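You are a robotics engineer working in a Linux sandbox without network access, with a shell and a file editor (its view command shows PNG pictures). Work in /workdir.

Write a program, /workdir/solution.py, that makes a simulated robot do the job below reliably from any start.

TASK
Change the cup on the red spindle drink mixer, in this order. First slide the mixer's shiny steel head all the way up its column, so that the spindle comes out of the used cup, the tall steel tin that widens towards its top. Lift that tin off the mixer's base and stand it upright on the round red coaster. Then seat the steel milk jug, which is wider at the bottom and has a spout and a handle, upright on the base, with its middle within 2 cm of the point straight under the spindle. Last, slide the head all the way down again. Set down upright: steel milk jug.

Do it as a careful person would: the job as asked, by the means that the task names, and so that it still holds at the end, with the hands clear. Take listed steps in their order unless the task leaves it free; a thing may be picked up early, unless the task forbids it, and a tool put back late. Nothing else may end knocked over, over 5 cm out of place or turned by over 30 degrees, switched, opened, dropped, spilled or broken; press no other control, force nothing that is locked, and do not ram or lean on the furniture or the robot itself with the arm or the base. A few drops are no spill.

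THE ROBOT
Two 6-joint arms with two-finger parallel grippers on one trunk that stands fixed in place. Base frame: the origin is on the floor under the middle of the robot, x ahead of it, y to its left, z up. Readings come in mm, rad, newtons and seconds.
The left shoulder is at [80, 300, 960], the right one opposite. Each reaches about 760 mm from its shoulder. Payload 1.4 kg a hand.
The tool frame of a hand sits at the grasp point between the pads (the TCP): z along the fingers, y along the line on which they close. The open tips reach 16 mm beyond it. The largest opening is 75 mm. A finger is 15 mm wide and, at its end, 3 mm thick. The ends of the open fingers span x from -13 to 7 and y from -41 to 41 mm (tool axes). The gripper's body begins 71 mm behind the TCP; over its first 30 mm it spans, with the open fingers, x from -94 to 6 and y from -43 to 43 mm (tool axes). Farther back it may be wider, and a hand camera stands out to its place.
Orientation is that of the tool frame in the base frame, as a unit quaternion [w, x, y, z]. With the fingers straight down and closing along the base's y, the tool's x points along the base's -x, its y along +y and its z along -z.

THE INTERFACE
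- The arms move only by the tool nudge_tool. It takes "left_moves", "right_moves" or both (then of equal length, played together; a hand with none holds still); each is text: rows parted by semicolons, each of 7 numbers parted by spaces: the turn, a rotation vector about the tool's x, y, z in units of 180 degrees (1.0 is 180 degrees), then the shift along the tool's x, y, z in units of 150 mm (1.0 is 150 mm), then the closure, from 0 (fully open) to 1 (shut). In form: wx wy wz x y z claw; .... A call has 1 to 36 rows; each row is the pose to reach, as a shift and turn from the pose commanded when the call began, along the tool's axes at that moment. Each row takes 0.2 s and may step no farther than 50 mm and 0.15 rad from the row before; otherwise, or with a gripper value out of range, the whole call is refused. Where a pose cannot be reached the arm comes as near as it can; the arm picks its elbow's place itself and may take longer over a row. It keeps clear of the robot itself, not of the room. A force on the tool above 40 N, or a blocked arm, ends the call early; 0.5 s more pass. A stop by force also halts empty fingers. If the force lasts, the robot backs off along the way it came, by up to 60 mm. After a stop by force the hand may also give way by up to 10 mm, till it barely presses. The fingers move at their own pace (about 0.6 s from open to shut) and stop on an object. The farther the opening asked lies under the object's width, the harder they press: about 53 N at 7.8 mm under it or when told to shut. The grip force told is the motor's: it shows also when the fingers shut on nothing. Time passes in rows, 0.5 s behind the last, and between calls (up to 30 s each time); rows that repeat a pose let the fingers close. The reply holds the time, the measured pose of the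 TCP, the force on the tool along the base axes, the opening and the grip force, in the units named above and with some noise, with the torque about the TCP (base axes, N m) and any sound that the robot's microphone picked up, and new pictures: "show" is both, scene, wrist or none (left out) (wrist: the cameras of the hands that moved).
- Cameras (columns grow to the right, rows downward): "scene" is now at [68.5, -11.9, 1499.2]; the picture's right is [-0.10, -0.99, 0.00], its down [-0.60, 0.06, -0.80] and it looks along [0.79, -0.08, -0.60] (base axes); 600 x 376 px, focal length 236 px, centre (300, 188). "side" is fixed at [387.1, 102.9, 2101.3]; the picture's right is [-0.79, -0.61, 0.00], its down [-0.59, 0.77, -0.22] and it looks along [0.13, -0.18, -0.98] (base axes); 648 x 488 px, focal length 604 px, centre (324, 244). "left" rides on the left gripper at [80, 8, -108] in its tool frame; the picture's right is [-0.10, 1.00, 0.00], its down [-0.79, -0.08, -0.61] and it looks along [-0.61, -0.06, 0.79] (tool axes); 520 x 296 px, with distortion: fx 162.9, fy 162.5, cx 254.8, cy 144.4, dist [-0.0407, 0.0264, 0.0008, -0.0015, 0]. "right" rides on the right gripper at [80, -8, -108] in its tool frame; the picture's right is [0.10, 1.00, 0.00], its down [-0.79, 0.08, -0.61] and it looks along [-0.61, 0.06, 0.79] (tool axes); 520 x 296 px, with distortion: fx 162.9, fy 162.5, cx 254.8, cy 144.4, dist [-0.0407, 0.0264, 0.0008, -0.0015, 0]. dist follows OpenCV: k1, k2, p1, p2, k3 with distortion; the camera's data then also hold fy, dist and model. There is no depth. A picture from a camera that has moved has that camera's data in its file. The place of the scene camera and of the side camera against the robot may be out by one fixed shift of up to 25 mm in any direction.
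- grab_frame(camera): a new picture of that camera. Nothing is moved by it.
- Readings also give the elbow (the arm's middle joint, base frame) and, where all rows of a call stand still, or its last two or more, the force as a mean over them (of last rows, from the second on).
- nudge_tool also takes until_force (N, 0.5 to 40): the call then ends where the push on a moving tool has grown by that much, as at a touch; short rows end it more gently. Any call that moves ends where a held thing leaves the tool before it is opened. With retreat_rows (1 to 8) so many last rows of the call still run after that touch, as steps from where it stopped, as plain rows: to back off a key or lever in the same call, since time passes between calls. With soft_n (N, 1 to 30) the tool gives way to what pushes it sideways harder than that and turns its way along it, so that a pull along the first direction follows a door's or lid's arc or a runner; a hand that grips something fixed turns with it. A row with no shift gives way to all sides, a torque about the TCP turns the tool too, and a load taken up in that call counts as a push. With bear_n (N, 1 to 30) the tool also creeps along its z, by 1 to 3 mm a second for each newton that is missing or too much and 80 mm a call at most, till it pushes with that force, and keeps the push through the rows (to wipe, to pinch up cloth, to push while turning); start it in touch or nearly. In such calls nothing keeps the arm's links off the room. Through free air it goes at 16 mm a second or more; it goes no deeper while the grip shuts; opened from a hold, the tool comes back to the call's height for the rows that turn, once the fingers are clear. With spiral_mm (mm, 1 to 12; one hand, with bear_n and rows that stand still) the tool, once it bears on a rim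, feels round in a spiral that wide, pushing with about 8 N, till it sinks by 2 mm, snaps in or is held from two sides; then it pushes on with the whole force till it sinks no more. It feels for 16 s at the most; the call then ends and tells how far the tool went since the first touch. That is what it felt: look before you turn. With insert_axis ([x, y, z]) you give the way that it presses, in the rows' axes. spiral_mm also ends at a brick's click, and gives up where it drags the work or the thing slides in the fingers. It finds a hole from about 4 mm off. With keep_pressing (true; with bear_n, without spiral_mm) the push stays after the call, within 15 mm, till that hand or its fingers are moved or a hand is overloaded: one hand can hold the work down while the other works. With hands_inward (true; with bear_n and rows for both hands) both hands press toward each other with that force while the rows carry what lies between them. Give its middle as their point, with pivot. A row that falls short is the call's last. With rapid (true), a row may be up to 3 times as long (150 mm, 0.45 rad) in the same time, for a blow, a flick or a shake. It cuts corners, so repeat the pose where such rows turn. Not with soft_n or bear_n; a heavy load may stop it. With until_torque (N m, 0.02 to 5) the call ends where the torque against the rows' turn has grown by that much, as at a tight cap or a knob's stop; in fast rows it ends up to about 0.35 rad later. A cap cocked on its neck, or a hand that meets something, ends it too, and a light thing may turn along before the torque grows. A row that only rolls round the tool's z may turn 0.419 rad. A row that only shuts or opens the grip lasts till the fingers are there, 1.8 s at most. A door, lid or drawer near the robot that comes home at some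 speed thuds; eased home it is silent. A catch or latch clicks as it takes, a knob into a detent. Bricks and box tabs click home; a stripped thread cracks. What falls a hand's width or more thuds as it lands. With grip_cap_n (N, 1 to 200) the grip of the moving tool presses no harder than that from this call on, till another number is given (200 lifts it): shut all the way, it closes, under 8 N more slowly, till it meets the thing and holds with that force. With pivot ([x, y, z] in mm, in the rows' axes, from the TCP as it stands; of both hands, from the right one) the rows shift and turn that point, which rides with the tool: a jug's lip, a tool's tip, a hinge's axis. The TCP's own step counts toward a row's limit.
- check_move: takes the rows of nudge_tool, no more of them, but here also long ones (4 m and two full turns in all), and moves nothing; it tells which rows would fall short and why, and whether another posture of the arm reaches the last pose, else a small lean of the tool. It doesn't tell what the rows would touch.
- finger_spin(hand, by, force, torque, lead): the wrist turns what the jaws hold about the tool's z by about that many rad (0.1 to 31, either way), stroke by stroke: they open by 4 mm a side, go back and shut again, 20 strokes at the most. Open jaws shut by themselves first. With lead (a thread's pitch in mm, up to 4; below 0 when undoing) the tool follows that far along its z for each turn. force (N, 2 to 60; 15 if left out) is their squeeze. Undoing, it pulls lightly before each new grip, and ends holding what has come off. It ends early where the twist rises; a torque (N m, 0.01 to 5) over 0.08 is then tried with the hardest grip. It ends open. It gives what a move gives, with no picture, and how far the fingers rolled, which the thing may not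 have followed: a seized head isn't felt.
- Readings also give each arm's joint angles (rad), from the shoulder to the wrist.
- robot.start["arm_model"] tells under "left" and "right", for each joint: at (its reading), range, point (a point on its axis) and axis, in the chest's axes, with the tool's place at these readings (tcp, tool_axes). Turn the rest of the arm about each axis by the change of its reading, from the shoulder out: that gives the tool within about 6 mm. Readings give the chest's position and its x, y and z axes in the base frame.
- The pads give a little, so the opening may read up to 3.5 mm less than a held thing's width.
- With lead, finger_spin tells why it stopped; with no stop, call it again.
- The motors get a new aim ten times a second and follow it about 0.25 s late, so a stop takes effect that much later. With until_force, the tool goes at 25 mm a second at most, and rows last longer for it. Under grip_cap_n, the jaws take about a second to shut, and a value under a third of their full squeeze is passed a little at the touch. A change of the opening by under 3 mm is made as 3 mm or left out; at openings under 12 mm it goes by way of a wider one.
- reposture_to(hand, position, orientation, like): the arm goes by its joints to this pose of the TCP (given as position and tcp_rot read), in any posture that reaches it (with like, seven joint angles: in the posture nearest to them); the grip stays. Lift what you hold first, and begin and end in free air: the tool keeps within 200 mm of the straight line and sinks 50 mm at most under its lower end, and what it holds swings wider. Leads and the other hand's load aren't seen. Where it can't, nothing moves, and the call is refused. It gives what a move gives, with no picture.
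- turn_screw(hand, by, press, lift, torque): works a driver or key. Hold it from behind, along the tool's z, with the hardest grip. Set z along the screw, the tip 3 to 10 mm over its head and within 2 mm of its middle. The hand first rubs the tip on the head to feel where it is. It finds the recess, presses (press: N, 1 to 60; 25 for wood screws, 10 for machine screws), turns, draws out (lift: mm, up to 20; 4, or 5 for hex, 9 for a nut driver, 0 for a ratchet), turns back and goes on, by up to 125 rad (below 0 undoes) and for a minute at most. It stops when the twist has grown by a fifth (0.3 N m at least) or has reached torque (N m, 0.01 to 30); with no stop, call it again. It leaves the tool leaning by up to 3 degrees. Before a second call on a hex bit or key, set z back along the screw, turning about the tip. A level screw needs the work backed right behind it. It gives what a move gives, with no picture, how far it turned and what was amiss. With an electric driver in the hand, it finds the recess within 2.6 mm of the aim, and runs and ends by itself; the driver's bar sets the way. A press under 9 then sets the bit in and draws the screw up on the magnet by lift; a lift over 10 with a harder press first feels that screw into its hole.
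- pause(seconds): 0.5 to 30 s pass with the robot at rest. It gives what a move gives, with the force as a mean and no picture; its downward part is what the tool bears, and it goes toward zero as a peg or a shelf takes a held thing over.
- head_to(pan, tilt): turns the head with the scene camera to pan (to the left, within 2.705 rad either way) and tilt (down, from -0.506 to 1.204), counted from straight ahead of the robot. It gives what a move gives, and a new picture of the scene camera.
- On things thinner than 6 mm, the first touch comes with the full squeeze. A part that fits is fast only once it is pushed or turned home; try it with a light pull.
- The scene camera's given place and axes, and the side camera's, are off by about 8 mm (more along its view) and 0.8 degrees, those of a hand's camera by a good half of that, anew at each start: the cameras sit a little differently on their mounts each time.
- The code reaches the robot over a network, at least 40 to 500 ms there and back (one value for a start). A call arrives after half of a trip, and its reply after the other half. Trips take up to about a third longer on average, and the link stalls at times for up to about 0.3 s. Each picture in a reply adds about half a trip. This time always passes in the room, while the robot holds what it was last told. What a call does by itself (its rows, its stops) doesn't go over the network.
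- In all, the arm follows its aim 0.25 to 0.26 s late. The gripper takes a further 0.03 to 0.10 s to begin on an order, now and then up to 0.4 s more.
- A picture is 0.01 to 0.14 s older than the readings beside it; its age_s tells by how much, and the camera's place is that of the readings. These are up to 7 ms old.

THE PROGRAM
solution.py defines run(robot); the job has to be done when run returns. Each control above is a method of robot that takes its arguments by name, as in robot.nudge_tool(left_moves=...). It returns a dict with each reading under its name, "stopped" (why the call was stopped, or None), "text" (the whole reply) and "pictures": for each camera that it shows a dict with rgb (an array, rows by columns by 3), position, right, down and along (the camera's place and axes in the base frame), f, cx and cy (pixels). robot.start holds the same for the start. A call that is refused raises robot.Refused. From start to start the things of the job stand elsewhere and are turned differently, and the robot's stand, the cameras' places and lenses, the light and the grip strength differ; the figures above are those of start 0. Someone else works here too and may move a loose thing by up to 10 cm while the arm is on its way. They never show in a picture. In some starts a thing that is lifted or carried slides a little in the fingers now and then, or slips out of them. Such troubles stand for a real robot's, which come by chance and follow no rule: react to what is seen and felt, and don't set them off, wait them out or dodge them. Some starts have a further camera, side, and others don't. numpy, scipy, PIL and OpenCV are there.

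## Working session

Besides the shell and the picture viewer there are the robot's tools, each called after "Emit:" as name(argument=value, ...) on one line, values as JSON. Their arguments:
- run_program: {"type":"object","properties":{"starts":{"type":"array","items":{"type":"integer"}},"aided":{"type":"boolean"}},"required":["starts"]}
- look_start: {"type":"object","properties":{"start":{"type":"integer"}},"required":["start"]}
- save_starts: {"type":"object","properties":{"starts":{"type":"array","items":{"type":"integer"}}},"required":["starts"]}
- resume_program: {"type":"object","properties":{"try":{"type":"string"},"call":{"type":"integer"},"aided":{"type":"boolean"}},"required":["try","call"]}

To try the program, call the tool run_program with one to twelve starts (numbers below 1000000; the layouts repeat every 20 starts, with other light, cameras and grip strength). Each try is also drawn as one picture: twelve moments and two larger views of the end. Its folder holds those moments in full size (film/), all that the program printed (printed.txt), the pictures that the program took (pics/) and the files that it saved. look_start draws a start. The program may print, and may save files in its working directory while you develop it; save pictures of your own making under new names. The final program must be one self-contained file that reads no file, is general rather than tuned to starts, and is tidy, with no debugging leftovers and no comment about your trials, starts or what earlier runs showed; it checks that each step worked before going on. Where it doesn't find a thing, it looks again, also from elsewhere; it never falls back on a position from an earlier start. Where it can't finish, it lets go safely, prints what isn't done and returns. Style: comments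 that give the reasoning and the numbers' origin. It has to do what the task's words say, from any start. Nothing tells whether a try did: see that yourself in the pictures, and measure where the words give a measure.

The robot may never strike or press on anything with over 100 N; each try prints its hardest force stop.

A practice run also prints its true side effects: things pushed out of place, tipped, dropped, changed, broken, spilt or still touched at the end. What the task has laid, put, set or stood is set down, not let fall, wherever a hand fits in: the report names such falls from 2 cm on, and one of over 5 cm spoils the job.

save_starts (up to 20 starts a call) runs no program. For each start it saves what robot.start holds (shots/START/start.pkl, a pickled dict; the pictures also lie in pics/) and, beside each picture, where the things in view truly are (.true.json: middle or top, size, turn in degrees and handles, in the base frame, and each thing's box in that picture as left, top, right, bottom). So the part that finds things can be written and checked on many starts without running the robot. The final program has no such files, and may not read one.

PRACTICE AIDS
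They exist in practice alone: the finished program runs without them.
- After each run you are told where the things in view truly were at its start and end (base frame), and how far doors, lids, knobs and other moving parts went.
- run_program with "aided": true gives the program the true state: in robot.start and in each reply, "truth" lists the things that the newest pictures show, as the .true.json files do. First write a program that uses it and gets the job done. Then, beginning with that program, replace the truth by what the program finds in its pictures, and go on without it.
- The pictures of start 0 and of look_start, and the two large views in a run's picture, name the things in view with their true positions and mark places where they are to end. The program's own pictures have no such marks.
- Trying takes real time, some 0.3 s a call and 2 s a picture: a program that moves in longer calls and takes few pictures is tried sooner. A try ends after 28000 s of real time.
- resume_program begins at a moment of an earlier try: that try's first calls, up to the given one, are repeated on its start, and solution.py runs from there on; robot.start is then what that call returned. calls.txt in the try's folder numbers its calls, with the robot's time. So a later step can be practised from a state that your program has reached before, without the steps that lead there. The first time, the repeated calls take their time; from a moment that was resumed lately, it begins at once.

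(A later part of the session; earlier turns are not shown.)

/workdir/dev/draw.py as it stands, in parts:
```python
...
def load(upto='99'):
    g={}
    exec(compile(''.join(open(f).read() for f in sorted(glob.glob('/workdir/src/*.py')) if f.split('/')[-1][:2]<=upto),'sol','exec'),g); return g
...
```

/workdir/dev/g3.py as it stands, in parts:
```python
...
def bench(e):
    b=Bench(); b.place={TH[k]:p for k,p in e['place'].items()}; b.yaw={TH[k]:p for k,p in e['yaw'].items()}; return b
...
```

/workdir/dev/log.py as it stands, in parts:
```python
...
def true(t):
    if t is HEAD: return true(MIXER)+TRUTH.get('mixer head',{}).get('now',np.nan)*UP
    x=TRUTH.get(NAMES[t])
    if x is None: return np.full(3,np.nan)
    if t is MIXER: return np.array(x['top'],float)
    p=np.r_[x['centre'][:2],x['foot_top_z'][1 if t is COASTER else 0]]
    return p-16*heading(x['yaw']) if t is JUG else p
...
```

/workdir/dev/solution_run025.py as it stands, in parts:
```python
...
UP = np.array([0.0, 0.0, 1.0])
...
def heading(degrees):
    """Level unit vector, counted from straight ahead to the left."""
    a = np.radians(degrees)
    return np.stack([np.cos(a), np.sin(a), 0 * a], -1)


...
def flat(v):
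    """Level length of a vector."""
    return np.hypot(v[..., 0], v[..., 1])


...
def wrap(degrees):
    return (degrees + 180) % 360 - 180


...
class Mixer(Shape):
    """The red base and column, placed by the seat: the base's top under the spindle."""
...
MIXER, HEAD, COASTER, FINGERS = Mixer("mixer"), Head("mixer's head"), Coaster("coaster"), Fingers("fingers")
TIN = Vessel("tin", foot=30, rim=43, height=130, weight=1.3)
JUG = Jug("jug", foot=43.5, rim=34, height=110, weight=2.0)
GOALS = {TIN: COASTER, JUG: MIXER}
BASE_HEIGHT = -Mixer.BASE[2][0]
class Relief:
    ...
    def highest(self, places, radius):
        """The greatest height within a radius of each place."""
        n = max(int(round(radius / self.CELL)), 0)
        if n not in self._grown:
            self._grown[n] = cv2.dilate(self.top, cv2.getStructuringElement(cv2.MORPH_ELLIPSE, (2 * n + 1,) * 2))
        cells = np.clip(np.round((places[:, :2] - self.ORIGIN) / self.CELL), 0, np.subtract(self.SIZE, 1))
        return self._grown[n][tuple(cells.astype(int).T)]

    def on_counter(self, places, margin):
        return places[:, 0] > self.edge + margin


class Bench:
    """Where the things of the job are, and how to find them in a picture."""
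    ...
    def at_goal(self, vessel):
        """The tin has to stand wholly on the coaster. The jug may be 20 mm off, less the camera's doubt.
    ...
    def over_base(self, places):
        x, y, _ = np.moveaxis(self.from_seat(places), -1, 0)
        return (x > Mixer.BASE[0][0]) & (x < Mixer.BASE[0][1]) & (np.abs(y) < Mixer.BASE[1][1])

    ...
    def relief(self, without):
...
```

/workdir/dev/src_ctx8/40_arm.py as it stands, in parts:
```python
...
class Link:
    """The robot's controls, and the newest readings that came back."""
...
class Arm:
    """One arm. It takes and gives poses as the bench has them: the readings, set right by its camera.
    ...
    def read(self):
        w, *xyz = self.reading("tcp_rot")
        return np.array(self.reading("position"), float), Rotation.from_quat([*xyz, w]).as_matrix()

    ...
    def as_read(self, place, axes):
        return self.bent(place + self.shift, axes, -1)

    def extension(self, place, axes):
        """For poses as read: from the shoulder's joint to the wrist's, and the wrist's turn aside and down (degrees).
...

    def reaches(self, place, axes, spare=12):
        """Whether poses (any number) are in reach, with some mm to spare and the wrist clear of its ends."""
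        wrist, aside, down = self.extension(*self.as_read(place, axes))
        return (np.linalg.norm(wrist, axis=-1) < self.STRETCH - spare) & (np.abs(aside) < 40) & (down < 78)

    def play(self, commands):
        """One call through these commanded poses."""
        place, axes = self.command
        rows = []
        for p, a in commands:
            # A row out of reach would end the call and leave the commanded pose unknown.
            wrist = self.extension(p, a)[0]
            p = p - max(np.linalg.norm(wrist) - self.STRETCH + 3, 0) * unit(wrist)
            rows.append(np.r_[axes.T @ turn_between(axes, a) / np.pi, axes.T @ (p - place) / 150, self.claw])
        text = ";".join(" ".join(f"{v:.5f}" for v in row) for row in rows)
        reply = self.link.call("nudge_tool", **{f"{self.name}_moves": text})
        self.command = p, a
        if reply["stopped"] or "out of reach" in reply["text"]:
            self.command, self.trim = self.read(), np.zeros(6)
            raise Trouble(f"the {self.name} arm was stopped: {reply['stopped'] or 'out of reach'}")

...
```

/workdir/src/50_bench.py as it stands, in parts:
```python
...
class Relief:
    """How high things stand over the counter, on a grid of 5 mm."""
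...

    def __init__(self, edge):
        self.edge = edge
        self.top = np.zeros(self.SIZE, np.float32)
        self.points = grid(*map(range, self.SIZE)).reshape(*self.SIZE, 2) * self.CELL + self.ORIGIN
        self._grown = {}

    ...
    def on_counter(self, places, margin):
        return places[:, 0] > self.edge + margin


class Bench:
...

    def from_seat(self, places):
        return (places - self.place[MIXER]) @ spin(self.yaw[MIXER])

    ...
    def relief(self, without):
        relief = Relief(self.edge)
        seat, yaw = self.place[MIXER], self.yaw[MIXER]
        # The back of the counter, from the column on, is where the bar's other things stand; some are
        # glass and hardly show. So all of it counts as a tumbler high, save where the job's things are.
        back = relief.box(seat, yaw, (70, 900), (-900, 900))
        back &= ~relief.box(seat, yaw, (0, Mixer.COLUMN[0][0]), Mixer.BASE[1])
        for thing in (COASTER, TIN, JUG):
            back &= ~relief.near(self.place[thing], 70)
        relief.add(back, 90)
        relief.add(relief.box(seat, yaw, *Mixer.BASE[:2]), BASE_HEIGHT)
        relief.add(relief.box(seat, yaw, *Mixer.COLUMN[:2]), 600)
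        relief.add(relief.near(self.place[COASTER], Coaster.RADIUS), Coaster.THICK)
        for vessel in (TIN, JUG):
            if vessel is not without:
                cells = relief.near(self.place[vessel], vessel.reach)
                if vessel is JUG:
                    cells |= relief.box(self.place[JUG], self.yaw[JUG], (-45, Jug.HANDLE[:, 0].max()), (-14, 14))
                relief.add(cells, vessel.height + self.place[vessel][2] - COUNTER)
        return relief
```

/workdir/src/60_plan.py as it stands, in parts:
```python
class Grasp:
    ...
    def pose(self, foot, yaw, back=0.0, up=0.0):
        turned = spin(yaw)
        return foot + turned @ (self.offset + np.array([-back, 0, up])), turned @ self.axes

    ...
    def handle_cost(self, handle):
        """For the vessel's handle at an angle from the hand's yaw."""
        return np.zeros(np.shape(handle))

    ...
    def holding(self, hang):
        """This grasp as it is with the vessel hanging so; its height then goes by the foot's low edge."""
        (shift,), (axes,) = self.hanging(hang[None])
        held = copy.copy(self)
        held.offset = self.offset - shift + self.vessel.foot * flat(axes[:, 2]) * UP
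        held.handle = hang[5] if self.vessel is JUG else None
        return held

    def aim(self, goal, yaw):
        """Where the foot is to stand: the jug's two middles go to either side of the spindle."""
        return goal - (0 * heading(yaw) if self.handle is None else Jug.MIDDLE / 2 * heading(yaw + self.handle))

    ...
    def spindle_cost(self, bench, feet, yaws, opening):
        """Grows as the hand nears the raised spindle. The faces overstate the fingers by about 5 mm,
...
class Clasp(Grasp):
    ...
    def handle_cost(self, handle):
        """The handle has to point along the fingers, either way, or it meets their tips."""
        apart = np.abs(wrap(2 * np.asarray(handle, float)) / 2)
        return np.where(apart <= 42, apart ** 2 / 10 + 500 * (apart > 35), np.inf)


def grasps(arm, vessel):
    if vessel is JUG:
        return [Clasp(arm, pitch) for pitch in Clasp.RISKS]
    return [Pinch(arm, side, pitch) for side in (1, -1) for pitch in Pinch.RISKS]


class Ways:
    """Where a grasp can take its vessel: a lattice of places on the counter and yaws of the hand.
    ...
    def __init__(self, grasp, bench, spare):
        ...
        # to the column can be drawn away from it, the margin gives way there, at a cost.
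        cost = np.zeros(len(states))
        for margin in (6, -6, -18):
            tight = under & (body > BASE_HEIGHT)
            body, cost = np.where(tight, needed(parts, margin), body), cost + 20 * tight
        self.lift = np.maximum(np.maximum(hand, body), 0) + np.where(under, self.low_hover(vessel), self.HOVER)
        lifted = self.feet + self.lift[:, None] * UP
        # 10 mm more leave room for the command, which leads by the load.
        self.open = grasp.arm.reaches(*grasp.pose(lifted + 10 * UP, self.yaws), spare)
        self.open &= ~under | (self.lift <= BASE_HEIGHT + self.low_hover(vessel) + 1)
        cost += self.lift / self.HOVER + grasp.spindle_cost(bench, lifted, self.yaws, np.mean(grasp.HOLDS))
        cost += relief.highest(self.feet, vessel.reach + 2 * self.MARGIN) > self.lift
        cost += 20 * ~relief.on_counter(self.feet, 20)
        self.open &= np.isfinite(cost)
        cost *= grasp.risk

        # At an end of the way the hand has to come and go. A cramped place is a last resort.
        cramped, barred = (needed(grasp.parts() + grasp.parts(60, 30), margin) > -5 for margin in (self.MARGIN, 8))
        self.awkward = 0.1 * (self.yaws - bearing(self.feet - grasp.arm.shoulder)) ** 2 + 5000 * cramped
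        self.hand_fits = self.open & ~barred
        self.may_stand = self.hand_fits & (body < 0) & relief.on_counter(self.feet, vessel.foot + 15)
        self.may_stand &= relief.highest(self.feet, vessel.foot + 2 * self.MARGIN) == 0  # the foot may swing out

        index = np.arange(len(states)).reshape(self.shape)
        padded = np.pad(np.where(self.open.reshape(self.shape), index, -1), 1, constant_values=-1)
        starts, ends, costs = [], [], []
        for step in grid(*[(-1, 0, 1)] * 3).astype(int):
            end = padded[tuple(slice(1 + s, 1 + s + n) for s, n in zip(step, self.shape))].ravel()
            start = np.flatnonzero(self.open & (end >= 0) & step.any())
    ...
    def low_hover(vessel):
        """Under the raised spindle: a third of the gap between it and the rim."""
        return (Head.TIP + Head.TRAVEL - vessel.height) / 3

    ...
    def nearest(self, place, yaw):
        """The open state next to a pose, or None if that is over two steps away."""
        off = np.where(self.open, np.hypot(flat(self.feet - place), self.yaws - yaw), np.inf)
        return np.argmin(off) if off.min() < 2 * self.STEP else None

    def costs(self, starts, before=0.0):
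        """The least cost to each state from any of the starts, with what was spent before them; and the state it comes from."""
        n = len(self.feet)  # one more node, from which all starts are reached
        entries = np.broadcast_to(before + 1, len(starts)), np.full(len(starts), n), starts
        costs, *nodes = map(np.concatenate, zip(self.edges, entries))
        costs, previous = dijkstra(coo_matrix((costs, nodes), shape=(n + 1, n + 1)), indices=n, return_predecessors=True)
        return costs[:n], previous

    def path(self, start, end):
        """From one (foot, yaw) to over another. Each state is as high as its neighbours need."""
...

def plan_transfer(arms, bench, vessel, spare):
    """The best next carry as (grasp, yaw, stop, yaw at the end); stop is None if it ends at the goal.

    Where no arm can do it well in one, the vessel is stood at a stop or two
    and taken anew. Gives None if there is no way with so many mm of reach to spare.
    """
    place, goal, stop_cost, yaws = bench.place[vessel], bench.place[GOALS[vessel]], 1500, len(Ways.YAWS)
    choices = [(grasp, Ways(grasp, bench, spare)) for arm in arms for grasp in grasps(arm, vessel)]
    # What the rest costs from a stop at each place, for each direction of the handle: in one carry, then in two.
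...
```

```bash
cd /workdir; cp -r src dev/src_run025; python3 - <<'E'
p='src/40_arm.py'; s=open(p).read()
old=s[s.index("    def reaches(self"):s.index("    def play(self")]
new='''    def slack(self, place, axes):
        """For poses (any number): the mm of reach to spare, or -inf where the wrist is near an end of its range."""
        wrist, aside, down = self.extension(*self.as_read(place, axes))
        return np.where((np.abs(aside) < 40) & (down < 78), self.STRETCH - np.linalg.norm(wrist, axis=-1), -np.inf)

    def reaches(self, place, axes):
        return self.slack(place, axes) > 12

'''
s=s.replace(old,new); open(p,'w').write(s)

p='src/60_plan.py'; s=open(p).read()
def rep(a,b):
    global s
    assert a in s, a
    s=s.replace(a,b)
rep('''        self.open = grasp.arm.reaches(*grasp.pose(lifted + 10 * UP, self.yaws), spare)
        self.open &= ~under | (self.lift <= BASE_HEIGHT + self.low_hover(vessel) + 1)
        cost += self.lift / self.HOVER + grasp.spindle_cost(bench, lifted, self.yaws, np.mean(grasp.HOLDS))
        cost += relief.highest(self.feet, vessel.reach + 2 * self.MARGIN) > self.lift
        cost += 20 * ~relief.on_counter(self.feet, 20)
''','''        slack = grasp.arm.slack(*grasp.pose(lifted + 10 * UP, self.yaws)) - spare
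        self.open = (slack > 0) & (~under | (self.lift <= BASE_HEIGHT + self.low_hover(vessel) + 1))
        cost += 1 + np.maximum(self.lift - self.HOVER, 0) / 5
        cost += grasp.spindle_cost(bench, lifted, self.yaws, np.mean(grasp.HOLDS))
        cost += relief.highest(self.feet, vessel.reach + 2 * self.MARGIN) > self.lift
        cost += 60 * ~relief.on_counter(self.feet, vessel.foot + 5)
''')
rep('''        self.hand_fits = self.open & ~barred
''','''        self.awkward += 30 * np.clip(15 - slack, 0, 15)  # the vessel may come to stand that far from its aim
        self.hand_fits = self.open & ~barred
''')
old=s[s.index("def plan_transfer("):]
new='''class Plan:
    """The best next carry of a vessel: a grasp, the hand's yaw at both ends, a stop, and the cost of the whole way.

    Where no arm can do it well in one, the vessel is stood at a stop or two and taken anew; stop is None
    if this carry ends at the goal. Aside, it only goes to a stop as far back on the counter as may be.
    """

    STOP = 1500  # the cost of one more grasp

    def __init__(self, arms, bench, vessel, aside=False):
        # An arm's error shrinks as it straightens, so where need be it is asked for more than it seems to have.
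        for self.spare in (6, -6, -18):
            self.cost, self.grasp, self.yaw, self.stop, self.end_yaw = self.best(arms, bench, vessel, aside)
            if np.isfinite(self.cost):
                return

    def best(self, arms, bench, vessel, aside):
        place, goal, yaws = bench.place[vessel], bench.place[GOALS[vessel]], len(Ways.YAWS)
        choices = [(grasp, Ways(grasp, bench, self.spare)) for arm in arms for grasp in grasps(arm, vessel)]
        # What the rest costs from a stop at each place, for each direction of the handle: in one carry, then in two.
        handles = np.arange(0, 360, 10)
        onward = np.full((len(choices[0][1].feet) // yaws, len(handles)), np.inf)
        for _ in range(2):
            rest, starts = onward.min(1).repeat(yaws), []
            for grasp, ways in choices:
                after = np.where(ways.may_stand, rest + ways.awkward, np.inf)
                ends, cost = ways.ends(goal)
                after[ends] = cost
                ends = np.flatnonzero(np.isfinite(after))
                to_go = ways.costs(ends, after[ends])[0]
                cost = np.where(ways.may_stand, to_go + self.STOP + grasp.cost + ways.awkward, np.inf)
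                cost = cost.reshape(-1, yaws, 1) + grasp.handle_cost(handles - Ways.YAWS[:, None])
                onward = np.minimum(onward, cost.min(1))
                for start, first in zip(*ways.ends(place)):
                    first += grasp.cost + grasp.handle_cost(bench.yaw[vessel] - ways.yaws[start])
                    starts.append((first + to_go[start], first, grasp, ways, ways.yaws[start]))
        # So far the handle took no room. The starts that look best are now worked out with it.
        best = np.inf, None, None, None, None
        for guess, first, grasp, ways, yaw in sorted(starts, key=lambda start: start[0]):
            if guess > best[0] + 1000 or np.isinf(first):
                continue
            handle = wrap(bench.yaw[vessel] - yaw)
            if vessel is JUG:
                ways = Ways(grasp.holding(np.r_[np.zeros(5), handle]), bench, self.spare)
            start = ways.nearest(place, yaw)
            if start is None:
                continue
            cost = ways.costs([start], first)[0]
            options = [(cost[end] + last, grasp, yaw, None, ways.yaws[end])
                       for end, last in zip(*ways.ends(ways.grasp.aim(goal, Ways.YAWS))) if not aside]
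            turned = np.round((handle + ways.yaws) / 10).astype(int) % len(handles)
            cost += np.where(ways.may_stand, ways.awkward + onward[np.arange(len(cost)) // yaws, turned], np.inf)
            if aside:
                cost += 60 * np.maximum(goal[0] - ways.feet[:, 0], 0)
            end = np.argmin(cost)
            options.append((cost[end], grasp, yaw, ways.feet[end], ways.yaws[end]))
            best = min(best, *options, key=lambda option: option[0])
        return best


def jug_in_the_way(arms, bench):
    """Whether the tin's way gets so much lower with the jug set back that this is worth a grasp."""
    if bench.over_base(bench.place[JUG]):
        return False
    aside = Plan(arms, bench, JUG, aside=True)
    if aside.grasp is None:
        return False
    cleared = copy.copy(bench)
    cleared.place = {**bench.place, JUG: aside.stop}
    cleared.yaw = {**bench.yaw, JUG: bench.yaw[JUG] + aside.end_yaw - aside.yaw}
    return Plan(arms, cleared, TIN).cost + Plan.STOP / 2 < Plan(arms, bench, TIN).cost
'''
rep(old,new); open(p,'w').write(s)
E
grep -n "reaches(" src/*.py | cut -c1-150
cat > dev/t2.py <<'E'
# whole chain of plans for layouts; with "m<seed>" random moves of tin and jug
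from draw import *
import json,time
g=load('60'); globals().update({k:v for k,v in g.items() if not k.startswith('__')})
seed=[a for a in sys.argv[1:] if a[0]=='m']; rng=np.random.default_rng(int(seed[0][1:])) if seed else None
def moved(b,v):
    for _ in range(999):
        p=b.place[v]+rng.uniform(30,100)*heading(rng.uniform(0,360)); x,y,_=p-b.place[MIXER]
        if b.over_base(b.place[v]):
            if -42<x<38 and abs(y)<50: return p
            continue
        if p[0]<b.edge+5+v.foot or (x>-70-45 and abs(y)<80+45) or x>20: continue
        if all(flat(p-b.place[o])>105 for o in (TIN,JUG,COASTER) if o is not v): return p
for n in [int(a) for a in sys.argv[1:] if a[0]!='m'] or range(20):
    S=pickle.load(open(f'shots/{n}/start.pkl','rb')); T={}
    for f in glob.glob(f'shots/{n}/pics/*.true.json'):
        J=json.load(open(f)); J=J if isinstance(J,list) else J.get('things',J)
        for t in J: T[t['name']]=t
    class R: start=S
    link=Link(R); arms=Arm(link,'left'),Arm(link,'right')
    b=Bench(); ft=lambda n:np.r_[T[n]['centre'][:2],T[n]['foot_top_z'][0]]
    b.place={MIXER:ft('mixing tin'),TIN:ft('mixing tin'),JUG:ft('steel milk jug')-[16,0,0],COASTER:ft('cork coaster')+[0,0,5]}; b.edge=b.place[MIXER][0]-195
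    f=lambda p:'%.0f,%.0f'%tuple(p[:2]); t0=time.time()
    out=f"{n} M{f(b.place[MIXER])} J{f(b.place[JUG])} C{f(b.place[COASTER])}"; when=rng.integers(4) if seed else -1
    for k in range(9):
        v=TIN if not b.at_goal(TIN) else JUG
        if b.at_goal(v): break
        aside=v is TIN and jug_in_the_way(arms,b); v=JUG if aside else v
        if k==when:
            b.place[v]=moved(b,v); out+=f" MOVE {v.name} {f(b.place[v])}"; continue
        pl=Plan(arms,b,v,aside)
        if pl.grasp is None: out+=f' | {v.name} NONE'; break
        gr=pl.grasp; hang=np.r_[np.zeros(5),wrap(b.yaw[v]-pl.yaw)]; w=Ways(gr.holding(hang),b,pl.spare-12)
        end=pl.stop if pl.stop is not None else w.grasp.aim(b.place[GOALS[v]],pl.end_yaw)
        try: P=np.array([p for p,_ in w.path((b.place[v],pl.yaw),(end,pl.end_yaw))])
        except Trouble as e: out+=f' | {v.name} NONE {e}'; break
        out+=f" | {v.name} {gr.arm.name[0]}{int(np.sign(round(gr.offset[1]))):+d}{'' if pl.spare==6 else ' s%d'%pl.spare} p{gr.pitch} {pl.yaw:.0f}>{pl.end_yaw:.0f} {'' if pl.stop is None else f(pl.stop)} h{P[:,2].max()-900:.0f} n{(P[:,2]>925).sum()}/{len(P)}"
        b.place[v]=end; b.yaw[v]=hang[5]+pl.end_yaw
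    print(out,'%.0fs'%(time.time()-t0),flush=True)
E
timeout 570 python3 dev/t2.py 0 1 2 3 4 5 6 7 8 9 > /tmp/a.txt 2>&1 & timeout 570 python3 dev/t2.py 10 11 12 13 14 15 16 17 18 19 > /tmp/b.txt 2>&1; wait; cat /tmp/a.txt /tmp/b.txt
```

```text
src/40_arm.py:144:    def reaches(self, place, axes):
src/40_arm.py:214:            if self.reaches(*pose):
src/75_steps.py:26:            if arm.reaches(top, axes):
src/75_steps.py:151:            pose = next((pose for pose in poses if arm.reaches(*pose)), poses[-1])
0 M670,-140 J518,72 C617,191 | tin r-1 p25 20>30 535,-50 h40 n10/16 | jug r+0 p20 10>-30 655,-320 h150 n18/32 | tin l+1 p35 -30>-10  h25 n0/17 | jug r+0 p20 -20>10  h40 n11/13 75s
1 M670,-190 J515,51 C673,238 | tin r-1 p25 10>20 535,-100 h40 n10/16 | jug r+0 p20 20>-20 655,-355 h150 n17/33 | tin l+1 p35 -20>10  h25 n0/24 | jug r+0 p20 -20>10  h40 n11/13 80s
2 M620,-190 J535,13 C493,143 | tin r-1 p35 10>30  h130 n22/33 | jug r+0 p20 20>10  h40 n9/23 33s
3 M670,-240 J578,44 C535,252 | tin r-1 p25 0>20 550,-120 h40 n9/11 | jug l+0 p20 -30>10 655,45 h20 n0/6 | tin l+1 p25 -40>-10  h25 n0/26 | jug r+0 p20 30>10  h40 n11/20 80s
4 M670,-190 J515,86 C549,314 | tin r-1 p25 0>20 610,-40 h40 n10/12 | jug r+0 p20 10>-30 655,-355 h150 n11/35 | tin l+1 p25 -30>0  h25 n0/25 | jug r+0 p20 -20>10  h40 n11/13 79s
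5 M670,-190 J587,101 C541,278 | tin r-1 p25 10>20 535,-70 h40 n10/18 | jug r+0 p20 20>-20 655,-355 h150 n17/36 | tin l+1 p35 -40>0  h25 n0/24 | jug r+0 p20 -20>10  h40 n11/13 84s
6 M670,-190 J548,10 C558,318 | tin r-1 p25 10>20 535,-100 h40 n10/16 | jug l+0 p20 -40>-20 640,65 h20 n0/7 | tin l+1 p35 -20>0  h25 n0/29 | jug r+0 p20 30>0  h40 n11/18 92s
10 M670,-290 J585,-137 C578,238 | tin r-1 p35 -10>30 535,25 h130 n23/31 | tin l+1 p45 -30>-10  h25 n0/15 | jug r+0 p20 10>0  h40 n9/19 54s
11 M720,-240 J554,-65 C708,167 | tin r-1 p25 -10>20 585,75 h130 n19/22 | tin l+1 p25 -20>0  h25 n0/9 | jug r+0 p20 10>0  h40 n9/23 54s
12 M620,-190 J531,-28 C472,216 | tin r-1 p25 10>40  h130 n23/37 | jug r+0 p20 20>10  h40 n9/20 35s
13 M670,-290 J625,-43 C535,203 | tin r-1 p35 -10>40 535,70 h40 n13/27 | tin l+1 p45 -20>-10  h25 n0/10 | jug r+0 p20 10>0  h40 n11/17 54s
14 M720,-190 J568,67 C607,223 | tin r-1 p25 -10>20 585,-70 h40 n9/11 | jug r+0 p20 20>-20 705,-355 h150 n18/34 | tin l+1 p25 -30>-10  h25 n0/21 | jug r+0 p20 -20>0  h40 n11/12 76s
15 M670,-190 J599,71 C550,237 | tin r-1 p25 10>20 535,-85 h40 n10/17 | jug r+0 p20 10>-30 655,-355 h150 n17/36 | tin l+1 p35 -30>-10  h25 n0/22 | jug r+0 p20 -20>10  h40 n11/13 79s
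16 M720,-240 J603,11 C588,240 | tin r-1 p25 -10>20 585,-105 h40 n9/12 | jug l+0 p12 0>-40 705,75 h20 n0/8 | tin l+1 p25 -20>-10  h25 n0/24 | jug l+0 p20 -20>-10 645,-30 h20 n0/8 | jug r+0 p20 0>10  h40 n9/23 81s
17 M620,-190 J585,-30 C518,156 | tin r-1 p25 10>40  h40 n10/33 | jug r+0 p20 20>10  h40 n11/12 53s
```

```bash
cd /workdir; cat > dev/lay.py <<'E'
from draw import *
import json,time
g=load('60'); globals().update({k:v for k,v in g.items() if not k.startswith('__')})
def layout(n):
    S=pickle.load(open(f'shots/{n}/start.pkl','rb')); T={}
    for f in glob.glob(f'shots/{n}/pics/*.true.json'):
        J=json.load(open(f)); J=J if isinstance(J,list) else J.get('things',J)
        for t in J: T[t['name']]=t
    class R: start=S
    link=Link(R); arms=Arm(link,'left'),Arm(link,'right')
    b=Bench(); ft=lambda n:np.r_[T[n]['centre'][:2],T[n]['foot_top_z'][0]]
    b.place={MIXER:ft('mixing tin'),TIN:ft('mixing tin'),JUG:ft('steel milk jug')-[16,0,0],COASTER:ft('cork coaster')+[0,0,5]}; b.edge=b.place[MIXER][0]-195
    return arms,b
f=lambda p:'-' if p is None else '%.0f,%.0f'%tuple(p[:2])
def show(pl,b,v):
    if pl.grasp is None: return 'NONE'
    gr=pl.grasp; hang=np.r_[np.zeros(5),wrap(b.yaw[v]-pl.yaw)]; w=Ways(gr.holding(hang),b,pl.spare-12)
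    end=pl.stop if pl.stop is not None else w.grasp.aim(b.place[GOALS[v]],pl.end_yaw)
    try: P=np.array([p for p,_ in w.path((b.place[v],pl.yaw),(end,pl.end_yaw))])
    except Trouble as e: return f'NONE {e}'
    return f"{v.name} {gr.arm.name[0]}{int(np.sign(round(gr.offset[1]))):+d}{'' if pl.spare==6 else ' s%d'%pl.spare} p{gr.pitch} {pl.yaw:.0f}>{pl.end_yaw:.0f} {f(pl.stop)} h{P[:,2].max()-900:.0f} n{(P[:,2]>925).sum()}/{len(P)} c{pl.cost:.0f}"
E
cat > dev/t10.py <<'E'
from lay import *
for n in map(int,sys.argv[1:]):
    arms,b=layout(n); print(n,'M',f(b.place[MIXER]),'J',f(b.place[JUG]),'C',f(b.place[COASTER]))
    t=time.time(); a=Plan(arms,b,JUG,True); print('  aside',show(a,b,JUG),'%.0fs'%(time.time()-t))
    print('  direct',show(Plan(arms,b,JUG),b,JUG),' tin',show(Plan(arms,b,TIN),b,TIN))
    for P in (a.stop,b.place[MIXER]+[-15,165,-20],b.place[MIXER]+[-30,165,-20]):
        b.place[JUG]=P; print('  jug at',f(P),show(Plan(arms,b,TIN),b,TIN),flush=True)
E
python3 dev/t10.py 2 0 > /tmp/a.txt 2>&1 & python3 dev/t10.py 11 10 > /tmp/b.txt 2>&1; wait; cat /tmp/a.txt /tmp/b.txt; grep -n "reach" src/30_shapes.py
```

```text
2 M 620,-190 J 535,13 C 493,143
  aside NONE 29s
  direct NONE  tin tin r-1 p35 10>30 - h130 n22/33 c4741
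Traceback (most recent call last):
  File "/workdir/dev/t10.py", line 7, in <module>
    b.place[JUG]=P; print('  jug at',f(P),show(Plan(arms,b,TIN),b,TIN),flush=True)
                                               ~~~~^^^^^^^^^^^^
  File "sol", line 1188, in __init__
  File "sol", line 1194, in best
  File "sol", line 1079, in __init__
  File "sol", line 917, in relief
  File "sol", line 733, in near
TypeError: 'NoneType' object is not subscriptable
11 M 720,-240 J 554,-65 C 708,167
  aside NONE 30s
  direct NONE  tin tin r-1 p25 -10>20 585,75 h130 n19/22 c8376
Traceback (most recent call last):
  File "/workdir/dev/t10.py", line 7, in <module>
    b.place[JUG]=P; print('  jug at',f(P),show(Plan(arms,b,TIN),b,TIN),flush=True)
                                               ~~~~^^^^^^^^^^^^
  File "sol", line 1188, in __init__
  File "sol", line 1194, in best
  File "sol", line 1079, in __init__
  File "sol", line 917, in relief
  File "sol", line 733, in near
TypeError: 'NoneType' object is not subscriptable
76:        self.reach = max(foot, rim)
```

```bash
cd /workdir; python3 - <<'E'
p='src/50_bench.py'; s=open(p).read()
def rep(a,b):
    global s
    assert a in s, a
    s=s.replace(a,b)
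rep('''    def from_seat(self''','''    def supposing(self, vessel, place, turned=0):
        """A copy, to plan with, in which a vessel stands elsewhere."""
        other = copy.copy(self)
        other.place, other.yaw = {**self.place, vessel: place}, {**self.yaw, vessel: self.yaw[vessel] + turned}
        return other

    def from_seat(self''')
open(p,'w').write(s)
p='src/60_plan.py'; s=open(p).read()
old=s[s.index("class Plan:"):]
new='''class Plan:
    """The best next carry of a vessel: a grasp, the hand's yaw at both ends, and a stop.

    Where no arm can do it well in one, the vessel is stood at a stop or two and taken anew; stop is None if
    this carry ends at the goal. Aside, the jug goes to a stop as far back as may be, out of the tin's way.
    """

    STOP = 1500  # the cost of one more grasp

    def __init__(self, arms, bench, vessel, aside=False):
        self.arms, self.bench, self.vessel, self.aside = arms, bench, vessel, aside
        self.place, self.goal = bench.place[vessel], bench.place[GOALS[vessel]]
        self.cost, self.grasp = np.inf, None
        # An arm's error shrinks as it straightens, so where need be it is asked for more than it seems to have.
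        for self.spare in (6, -6, -18):
            starts, onward = self.rough()
            for guess, *start in sorted(starts, key=lambda start: start[0]):
                if guess <= self.cost + 1000:
                    self.work_out(*start, onward)
            if self.grasp is not None:
                return

    def stop_cost(self, ways, rest, aside):
        """For each state: what it costs to stand the vessel there, with the rest of its way."""
        forward = np.maximum(self.goal[0] - ways.feet[:, 0], 0)
        return np.where(ways.may_stand, ways.awkward + rest + aside * 60 * forward, np.inf)

    def rough(self):
        """With the handle taking no room: the starts, each with a guess at its cost, and what
        the rest costs from a stop at each place, for each direction of the handle."""
        bench = self.bench.supposing(TIN, self.bench.place[COASTER]) if self.aside else self.bench
        choices = [Ways(grasp, bench, self.spare) for arm in self.arms for grasp in grasps(arm, self.vessel)]
        handles, yaws = np.arange(0, 360, 10), len(Ways.YAWS)
        onward = np.full((len(choices[0].feet) // yaws, len(handles)), np.inf)
        for aside in (False, self.aside):  # in one carry, then in two
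            rest, starts = onward.min(1).repeat(yaws), []
            for ways in choices:
                grasp, after = ways.grasp, self.stop_cost(ways, rest, aside)
                if not aside:
                    ends, cost = ways.ends(self.goal)
                    after[ends] = cost
                ends = np.flatnonzero(np.isfinite(after))
                to_go = ways.costs(ends, after[ends])[0] + grasp.cost
                cost = self.stop_cost(ways, to_go + self.STOP, False).reshape(-1, yaws, 1)
                onward = np.minimum(onward, (cost + grasp.handle_cost(handles - Ways.YAWS[:, None])).min(1))
                for start, first in zip(*ways.ends(self.place)):
                    first += grasp.handle_cost(bench.yaw[self.vessel] - ways.yaws[start])
                    if np.isfinite(first):
                        starts.append((first + to_go[start], first + grasp.cost, ways, ways.yaws[start]))
        return starts, onward

    def work_out(self, first, ways, yaw, onward):
        """Take up the best carry from one start, if it is better than that so far."""
        grasp, handle = ways.grasp, wrap(self.bench.yaw[self.vessel] - yaw)
        if self.vessel is JUG:
            ways = Ways(grasp.holding(np.r_[np.zeros(5), handle]), self.bench, self.spare)
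        start = ways.nearest(self.place, yaw)
        if start is None or not ways.hand_fits[start]:
            return
        spent = ways.costs([start], first)[0]
        turned = np.round((handle + ways.yaws) / 10).astype(int) % onward.shape[1]
        after = self.stop_cost(ways, onward[np.arange(len(spent)) // len(Ways.YAWS), turned], self.aside)
        ends, cost = ways.ends(ways.grasp.aim(self.goal, Ways.YAWS))
        if not self.aside:
            after[ends] = cost
        end = np.argmin(spent + after)
        if spent[end] + after[end] < self.cost:
            self.cost, self.spent = spent[end] + after[end], spent[end]
            self.grasp, self.yaw, self.end_yaw = grasp, yaw, ways.yaws[end]
            self.stop = ways.feet[end] if self.aside or end not in ends else None


def jug_in_the_way(arms, bench):
    """Whether setting the jug back lowers the tin's way by more than that carry costs."""
    if bench.over_base(bench.place[JUG]) or bench.from_seat(bench.place[JUG])[0] > -40:
        return False
    aside = Plan(arms, bench, JUG, aside=True)
    if aside.grasp is None:
        return False
    cleared = bench.supposing(JUG, aside.stop, aside.end_yaw - aside.yaw)
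    return aside.spent + Plan.STOP / 2 + Plan(arms, cleared, TIN).cost < Plan(arms, bench, TIN).cost
'''
rep(old,new); open(p,'w').write(s)
E
sed -i 's/for P in (a.stop,b.place\[MIXER\]+\[-15,165,-20\],b.place\[MIXER\]+\[-30,165,-20\]):/for P in (a.stop,):/' dev/t10.py; sed -i "s/c{pl.cost:.0f}\"/c{pl.spent:.0f}\/{pl.cost:.0f}\"/" dev/lay.py; sed -i "s/print('  direct',show(Plan(arms,b,JUG),b,JUG),' tin'/print('  now'/" dev/t10.py
python3 dev/t10.py 0 1 2 3 4 5 6 7 8 9 > /tmp/a.txt 2>&1 & python3 dev/t10.py 10 11 12 13 14 15 16 17 18 19 > /tmp/b.txt 2>&1; wait; cat /tmp/a.txt /tmp/b.txt | paste - - - - | tr -s '\t ' ' '
```

```text
0 M 670,-140 J 518,72 C 617,191 aside jug l+0 p20 -30>10 655,40 h20 n0/10 c700/4052 10s now tin r-1 p25 20>30 535,-50 h40 n10/16 c977/4556 jug at 655,40 tin r-1 p25 20>30 535,-5 h40 n10/19 c1022/2885
1 M 670,-190 J 515,51 C 673,238 aside jug r+0 p20 10>50 655,5 h20 n0/10 c699/3983 9s now tin r-1 p25 10>20 535,-100 h40 n10/16 c965/4620 jug at 655,5 tin r-1 p25 10>20 535,-70 h40 n10/18 c1001/3100
2 M 620,-190 J 535,13 C 493,143 aside jug r+0 p20 10>50 605,5 h20 n0/6 c162/3444 6s now tin r-1 p35 10>30 - h130 n22/33 c4573/4741 jug at 605,5 tin r-1 p25 10>40 - h40 n10/32 c1410/1413
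3 M 670,-240 J 578,44 C 535,252 aside jug r+0 p20 10>50 655,-30 h20 n0/6 c182/3483 8s now tin r-1 p25 0>20 550,-120 h40 n9/11 c996/7425 jug at 655,-30 tin r-1 p35 -10>30 535,15 h40 n9/20 c1171/3019
4 M 670,-190 J 515,86 C 549,314 aside jug r+0 p20 10>50 655,5 h20 n0/10 c723/4008 8s now tin r-1 p25 0>20 610,-40 h40 n10/12 c1000/4350 jug at 655,5 tin r-1 p25 10>30 535,50 h40 n10/26 c1162/3065
5 M 670,-190 J 587,101 C 541,278 aside jug r+0 p20 10>50 655,5 h20 n0/7 c215/3499 7s now tin r-1 p25 10>20 535,-70 h40 n10/18 c1001/6336 jug at 655,5 tin r-1 p25 10>30 535,50 h40 n10/26 c1162/3000
6 M 670,-190 J 548,10 C 558,318 aside jug r+0 p20 10>50 655,5 h20 n0/8 c176/3460 8s now tin r-1 p25 10>20 535,-100 h40 n10/16 c974/8500 jug at 655,5 tin r-1 p25 10>30 535,50 h40 n10/26 c1162/3056
7 M 670,-190 J 599,88 C 596,265 aside jug r+0 p20 10>50 655,5 h20 n0/7 c241/3525 8s now tin r-1 p25 10>20 535,-85 h40 n10/17 c983/5704 jug at 655,5 tin r-1 p25 10>30 535,50 h40 n10/26 c1162/3001
8 M 670,-140 J 604,46 C 625,294 aside jug r+0 p20 0>40 655,25 h20 n0/5 c171/3405 9s now tin r-1 p25 20>30 535,-50 h40 n10/16 c977/5674 jug at 655,25 tin r-1 p25 20>30 535,-50 h40 n10/16 c968/3041
9 M 670,-240 J 561,-35 C 664,266 aside jug r+0 p20 0>40 655,-30 h20 n0/7 c182/3442 9s now tin r-1 p25 10>40 535,105 h130 n25/33 c6190/8112 jug at 655,-30 tin r-1 p35 -10>30 535,15 h40 n9/20 c1168/3188
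10 M 670,-290 J 585,-137 C 578,238 aside jug r+0 p20 0>40 655,-125 h20 n0/6 c123/3402 9s now tin r-1 p35 -10>30 535,25 h130 n23/31 c4677/6512 jug at 655,-125 tin r-1 p35 -10>30 535,10 h40 n10/30 c1194/3043
11 M 720,-240 J 554,-65 C 708,167 aside jug r+0 p20 20>-20 705,-405 h20 n0/30 c1864/5102 7s now tin r-1 p25 -10>20 585,75 h130 n19/22 c6341/8376 jug at 705,-405 tin r-1 p25 -10>20 645,0 h40 n10/17 c1277/3340
12 M 620,-190 J 531,-28 C 472,216 aside jug r+0 p20 0>40 605,-25 h20 n0/6 c180/3418 9s now tin r-1 p25 10>40 - h130 n23/37 c5614/5627 jug at 605,-25 tin r-1 p25 10>40 - h40 n10/37 c1474/1487
13 M 670,-290 J 625,-43 C 535,203 aside jug r+0 p20 0>40 655,-80 h20 n0/5 c125/3403 8s now tin r-1 p35 -10>40 535,70 h40 n13/27 c1535/3275 jug at 655,-80 tin r-1 p35 -10>30 535,10 h40 n9/23 c1185/2986
14 M 720,-190 J 568,67 C 607,223 aside jug r+0 p20 20>-20 705,-355 h20 n0/34 c1045/4303 7s now tin r-1 p25 -10>20 585,-70 h40 n9/11 c1380/10638 jug at 705,-355 tin r-1 p25 -10>30 585,95 h40 n10/20 c1559/3332
15 M 670,-190 J 599,71 C 550,237 aside jug r+0 p20 10>50 655,5 h20 n0/5 c164/3448 7s now tin r-1 p25 10>20 535,-85 h40 n10/17 c983/5673 jug at 655,5 tin r-1 p25 10>30 535,50 h40 n10/26 c1162/2957
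16 M 720,-240 J 603,11 C 588,240 aside jug r+0 p12 0>40 705,-30 h20 n0/8 c329/3752 6s now tin r-1 p25 -10>20 585,-105 h40 n9/12 c1228/14447 jug at 705,-30 tin r-1 p25 -10>30 585,90 h40 n9/25 c1468/3236
17 M 620,-190 J 585,-30 C 518,156 aside jug r+0 p20 0>40 605,-25 h20 n0/5 c124/3362 8s now tin r-1 p25 10>40 - h40 n10/33 c1551/1554 jug at 605,-25 tin r-1 p25 10>40 - h40 n10/33 c1425/1428
18 M 720,-240 J 608,-14 C 681,168 aside jug r+0 p12 0>40 705,-30 h20 n0/7 c283/3706 8s now tin r-1 p25 -10>20 585,-135 h40 n10/17 c1196/20054 jug at 705,-30 tin r-1 p25 -10>30 600,60 h40 n9/23 c1436/3394
19 M 670,-190 J 606,95 C 522,323 aside jug r+0 p12 10>50 655,35 h20 n0/5 c264/3562 9s now tin r-1 p25 10>20 535,-70 h40 n10/18 c1001/5350 jug at 655,35 tin r-1 p25 10>30 535,-10 h40 n10/22 c1077/3035
```

```bash
cd /workdir; python3 - <<'E'
p='src/50_bench.py'; s=open(p).read()
def rep(a,b):
    global s
    assert a in s, a
    s=s.replace(a,b)
rep('''    def __init__(self, edge):
        self.edge = edge
''','''    def __init__(self, edge, ends):
        self.edge, self.ends = edge, ends
''')
rep('''        return places[:, 0] > self.edge + margin
''','''        x, y, _ = places.T
        return (x > self.edge + margin) & (y > self.ends[0] + margin) & (y < self.ends[1] - margin)
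''')
rep('''        relief = Relief(self.edge)
''','''        # The counter is known to reach only as far to the sides as the job's things stand.
        ys = [place[1] for place in self.place.values()]
        relief = Relief(self.edge, (min(ys) - Mixer.BASE[1][1], max(ys) + Mixer.BASE[1][1]))
''')
open(p,'w').write(s)
p='src/60_plan.py'; s=open(p).read()
rep("forward = np.maximum(self.goal[0] - ways.feet[:, 0], 0)","forward = np.maximum(self.goal[0] - self.BACK - ways.feet[:, 0], 0)")
rep('''    STOP = 1500  # the cost of one more grasp
''','''    STOP = 1500  # the cost of one more grasp
    BACK = 30  # this far before the spindle, the jug's handle still clears the back of the counter
''')
rep("[0] > -40:","[0] > -Plan.BACK - 10:")
open(p,'w').write(s)
E
sed -i 's/for P in (a.stop,):/for P in (a.stop,a.stop-[9,0,0]):/; s/print(.  jug at.,f(P),show/print("  >",show/' dev/t10.py
python3 dev/t10.py 0 1 2 3 4 5 6 7 8 9 > /tmp/a.txt 2>&1 & python3 dev/t10.py 10 11 12 13 14 15 16 17 18 19 > /tmp/b.txt 2>&1; wait; cat /tmp/a.txt /tmp/b.txt | paste - - - - - | tr -s '\t ' ' ' | sed 's/ tin//g; s/aside jug//'
```

```text
0 M 670,-140 J 518,72 C 617,191  l+0 p20 -20>-10 640,25 h20 n0/9 c636/2975 7s now r-1 p25 20>30 535,-50 h40 n10/16 c977/4556 > r-1 p25 20>40 535,100 h40 n10/26 c1255/2985 > r-1 p25 20>40 535,100 h40 n10/26 c1304/3051
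1 M 670,-190 J 515,51 C 673,238  l+0 p20 -20>-20 640,-25 h20 n0/9 c649/2982 10s now r-1 p25 10>20 535,-100 h40 n10/16 c965/4620 > r-1 p25 10>20 535,-85 h40 n10/17 c992/3200 > r-1 p25 10>40 535,65 h40 n10/27 c1310/3249
2 M 620,-190 J 535,13 C 493,143  r+0 p20 20>30 590,-25 h20 n0/5 c142/2453 7s now r-1 p35 10>30 - h130 n22/33 c4573/4741 > r-1 p25 10>40 - h40 n10/32 c1500/1503 > r-1 p25 10>40 - h40 n10/32 c1540/1543
3 M 670,-240 J 578,44 C 535,252  r+0 p20 10>30 640,-30 h20 n0/6 c171/2501 10s now r-1 p25 0>20 550,-120 h40 n9/11 c996/7425 > r-1 p35 -10>30 535,45 h40 n9/22 c1281/3102 > r-1 p35 -10>40 535,60 h40 n9/23 c1331/3135
4 M 670,-190 J 515,86 C 549,314  l+0 p20 -20>-20 640,-25 h20 n0/9 c658/2990 11s now r-1 p25 0>20 610,-40 h40 n10/12 c1000/4350 > r-1 p25 10>30 535,50 h40 n10/26 c1252/3155 > r-1 p25 10>40 535,65 h40 n10/27 c1310/3195
5 M 670,-190 J 587,101 C 541,278  l+0 p20 -20>-20 640,-10 h20 n0/8 c171/2514 10s now r-1 p25 10>20 535,-70 h40 n10/18 c1001/6336 > r-1 p25 10>40 535,65 h40 n10/27 c1274/3094 > r-1 p25 10>40 535,80 h40 n10/28 c1328/3131
6 M 670,-190 J 548,10 C 558,318  r+0 p20 10>30 640,-25 h20 n0/7 c166/2465 12s now r-1 p25 10>20 535,-100 h40 n10/16 c974/8500 > r-1 p25 10>30 535,50 h40 n10/26 c1252/3146 > r-1 p25 10>40 535,65 h40 n10/27 c1310/3185
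7 M 670,-190 J 599,88 C 596,265  l+0 p20 -20>-20 640,-10 h20 n0/8 c165/2508 10s now r-1 p25 10>20 535,-85 h40 n10/17 c983/5704 > r-1 p25 10>40 535,65 h40 n10/27 c1274/3095 > r-1 p25 10>40 535,80 h40 n10/28 c1328/3132
8 M 670,-140 J 604,46 C 625,294  r+0 p20 10>30 640,25 h20 n0/3 c100/2405 10s now r-1 p25 20>30 535,-50 h40 n10/16 c977/5674 > r-1 p25 20>30 535,-50 h40 n10/16 c968/3119 > r-1 p25 20>30 535,-50 h40 n10/16 c977/3172
9 M 670,-240 J 561,-35 C 664,266  r+0 p20 10>20 640,-75 h20 n0/6 c140/2435 13s now r-1 p25 10>40 535,105 h130 n25/33 c6190/8112 > r-1 p35 -10>30 565,30 h40 n10/28 c1281/3272 > r-1 p35 -10>30 550,30 h40 n10/28 c1307/3304
10 M 670,-290 J 585,-137 C 578,238  r+0 p20 10>20 640,-125 h20 n0/5 c84/2370 8s now r-1 p35 -10>30 535,25 h130 n23/31 c4677/6512 > r-1 p35 -10>30 535,10 h40 n10/30 c1273/3121 > r-1 p35 -10>30 535,10 h40 n10/30 c1304/3153
11 M 720,-240 J 554,-65 C 708,167  r+0 p20 10>20 690,-75 h20 n0/10 c1530/3824 7s now r-1 p25 -10>20 585,75 h130 n19/22 c6341/8376 > r-1 p25 -10>30 615,45 h40 n10/29 c1529/3542 > r-1 p25 -10>30 615,45 h40 n10/29 c1565/3578
12 M 620,-190 J 531,-28 C 472,216  r+0 p20 10>30 590,-25 h20 n0/5 c118/2419 11s now r-1 p25 10>40 - h130 n23/37 c5614/5627 > r-1 p25 10>40 - h40 n10/37 c1564/1577 > r-1 p25 10>40 - h40 n10/37 c1600/1613
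13 M 670,-290 J 625,-43 C 535,203  r+0 p20 10>20 640,-110 h20 n0/5 c99/2395 9s now r-1 p35 -10>40 535,70 h40 n13/27 c1535/3275 > r-1 p35 -10>30 535,10 h40 n9/23 c1269/3070 > r-1 p35 -10>30 535,10 h40 n10/30 c1302/3103
14 M 720,-190 J 568,67 C 607,223  r+0 p20 10>20 690,-25 h20 n0/9 c686/3145 7s now r-1 p25 -10>20 585,-70 h40 n9/11 c1380/10638 > r-1 p25 -10>30 585,95 h40 n10/29 c1687/3460 > r-1 p25 -10>30 585,95 h40 n10/29 c1723/3496
15 M 670,-190 J 599,71 C 550,237  r+0 p20 20>30 640,5 h20 n0/5 c142/2476 9s now r-1 p25 10>20 535,-85 h40 n10/17 c983/5673 > r-1 p25 10>40 535,80 h40 n10/28 c1292/3051 > r-1 p25 10>40 535,95 h40 n10/29 c1346/3089
16 M 720,-240 J 603,11 C 588,240  r+0 p20 10>20 690,-75 h20 n0/7 c182/2476 8s now r-1 p25 -10>20 585,-105 h40 n9/12 c1228/14447 > r-1 p25 -10>30 585,90 h40 n10/32 c1566/3334 > r-1 p25 -10>30 585,90 h40 n10/32 c1602/3370
17 M 620,-190 J 585,-30 C 518,156  r+0 p20 10>30 590,-25 h20 n0/3 c61/2362 11s now r-1 p25 10>40 - h40 n10/33 c1551/1554 > r-1 p25 10>40 - h40 n10/33 c1515/1518 > r-1 p25 10>40 - h40 n10/33 c1551/1554
18 M 720,-240 J 608,-14 C 681,168  r+0 p20 10>20 690,-75 h20 n0/6 c143/2437 8s now r-1 p25 -10>20 585,-135 h40 n10/17 c1196/20054 > r-1 p25 -10>30 615,45 h40 n10/29 c1522/3491 > r-1 p25 -10>30 615,45 h40 n10/29 c1558/3527
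19 M 670,-190 J 606,95 C 522,323  l+0 p20 -20>-20 640,-10 h20 n0/8 c158/2502 10s now r-1 p25 10>20 535,-70 h40 n10/18 c1001/5350 > r-1 p25 10>40 535,65 h40 n10/27 c1274/3144 > r-1 p25 10>40 535,80 h40 n10/28 c1328/3181
```

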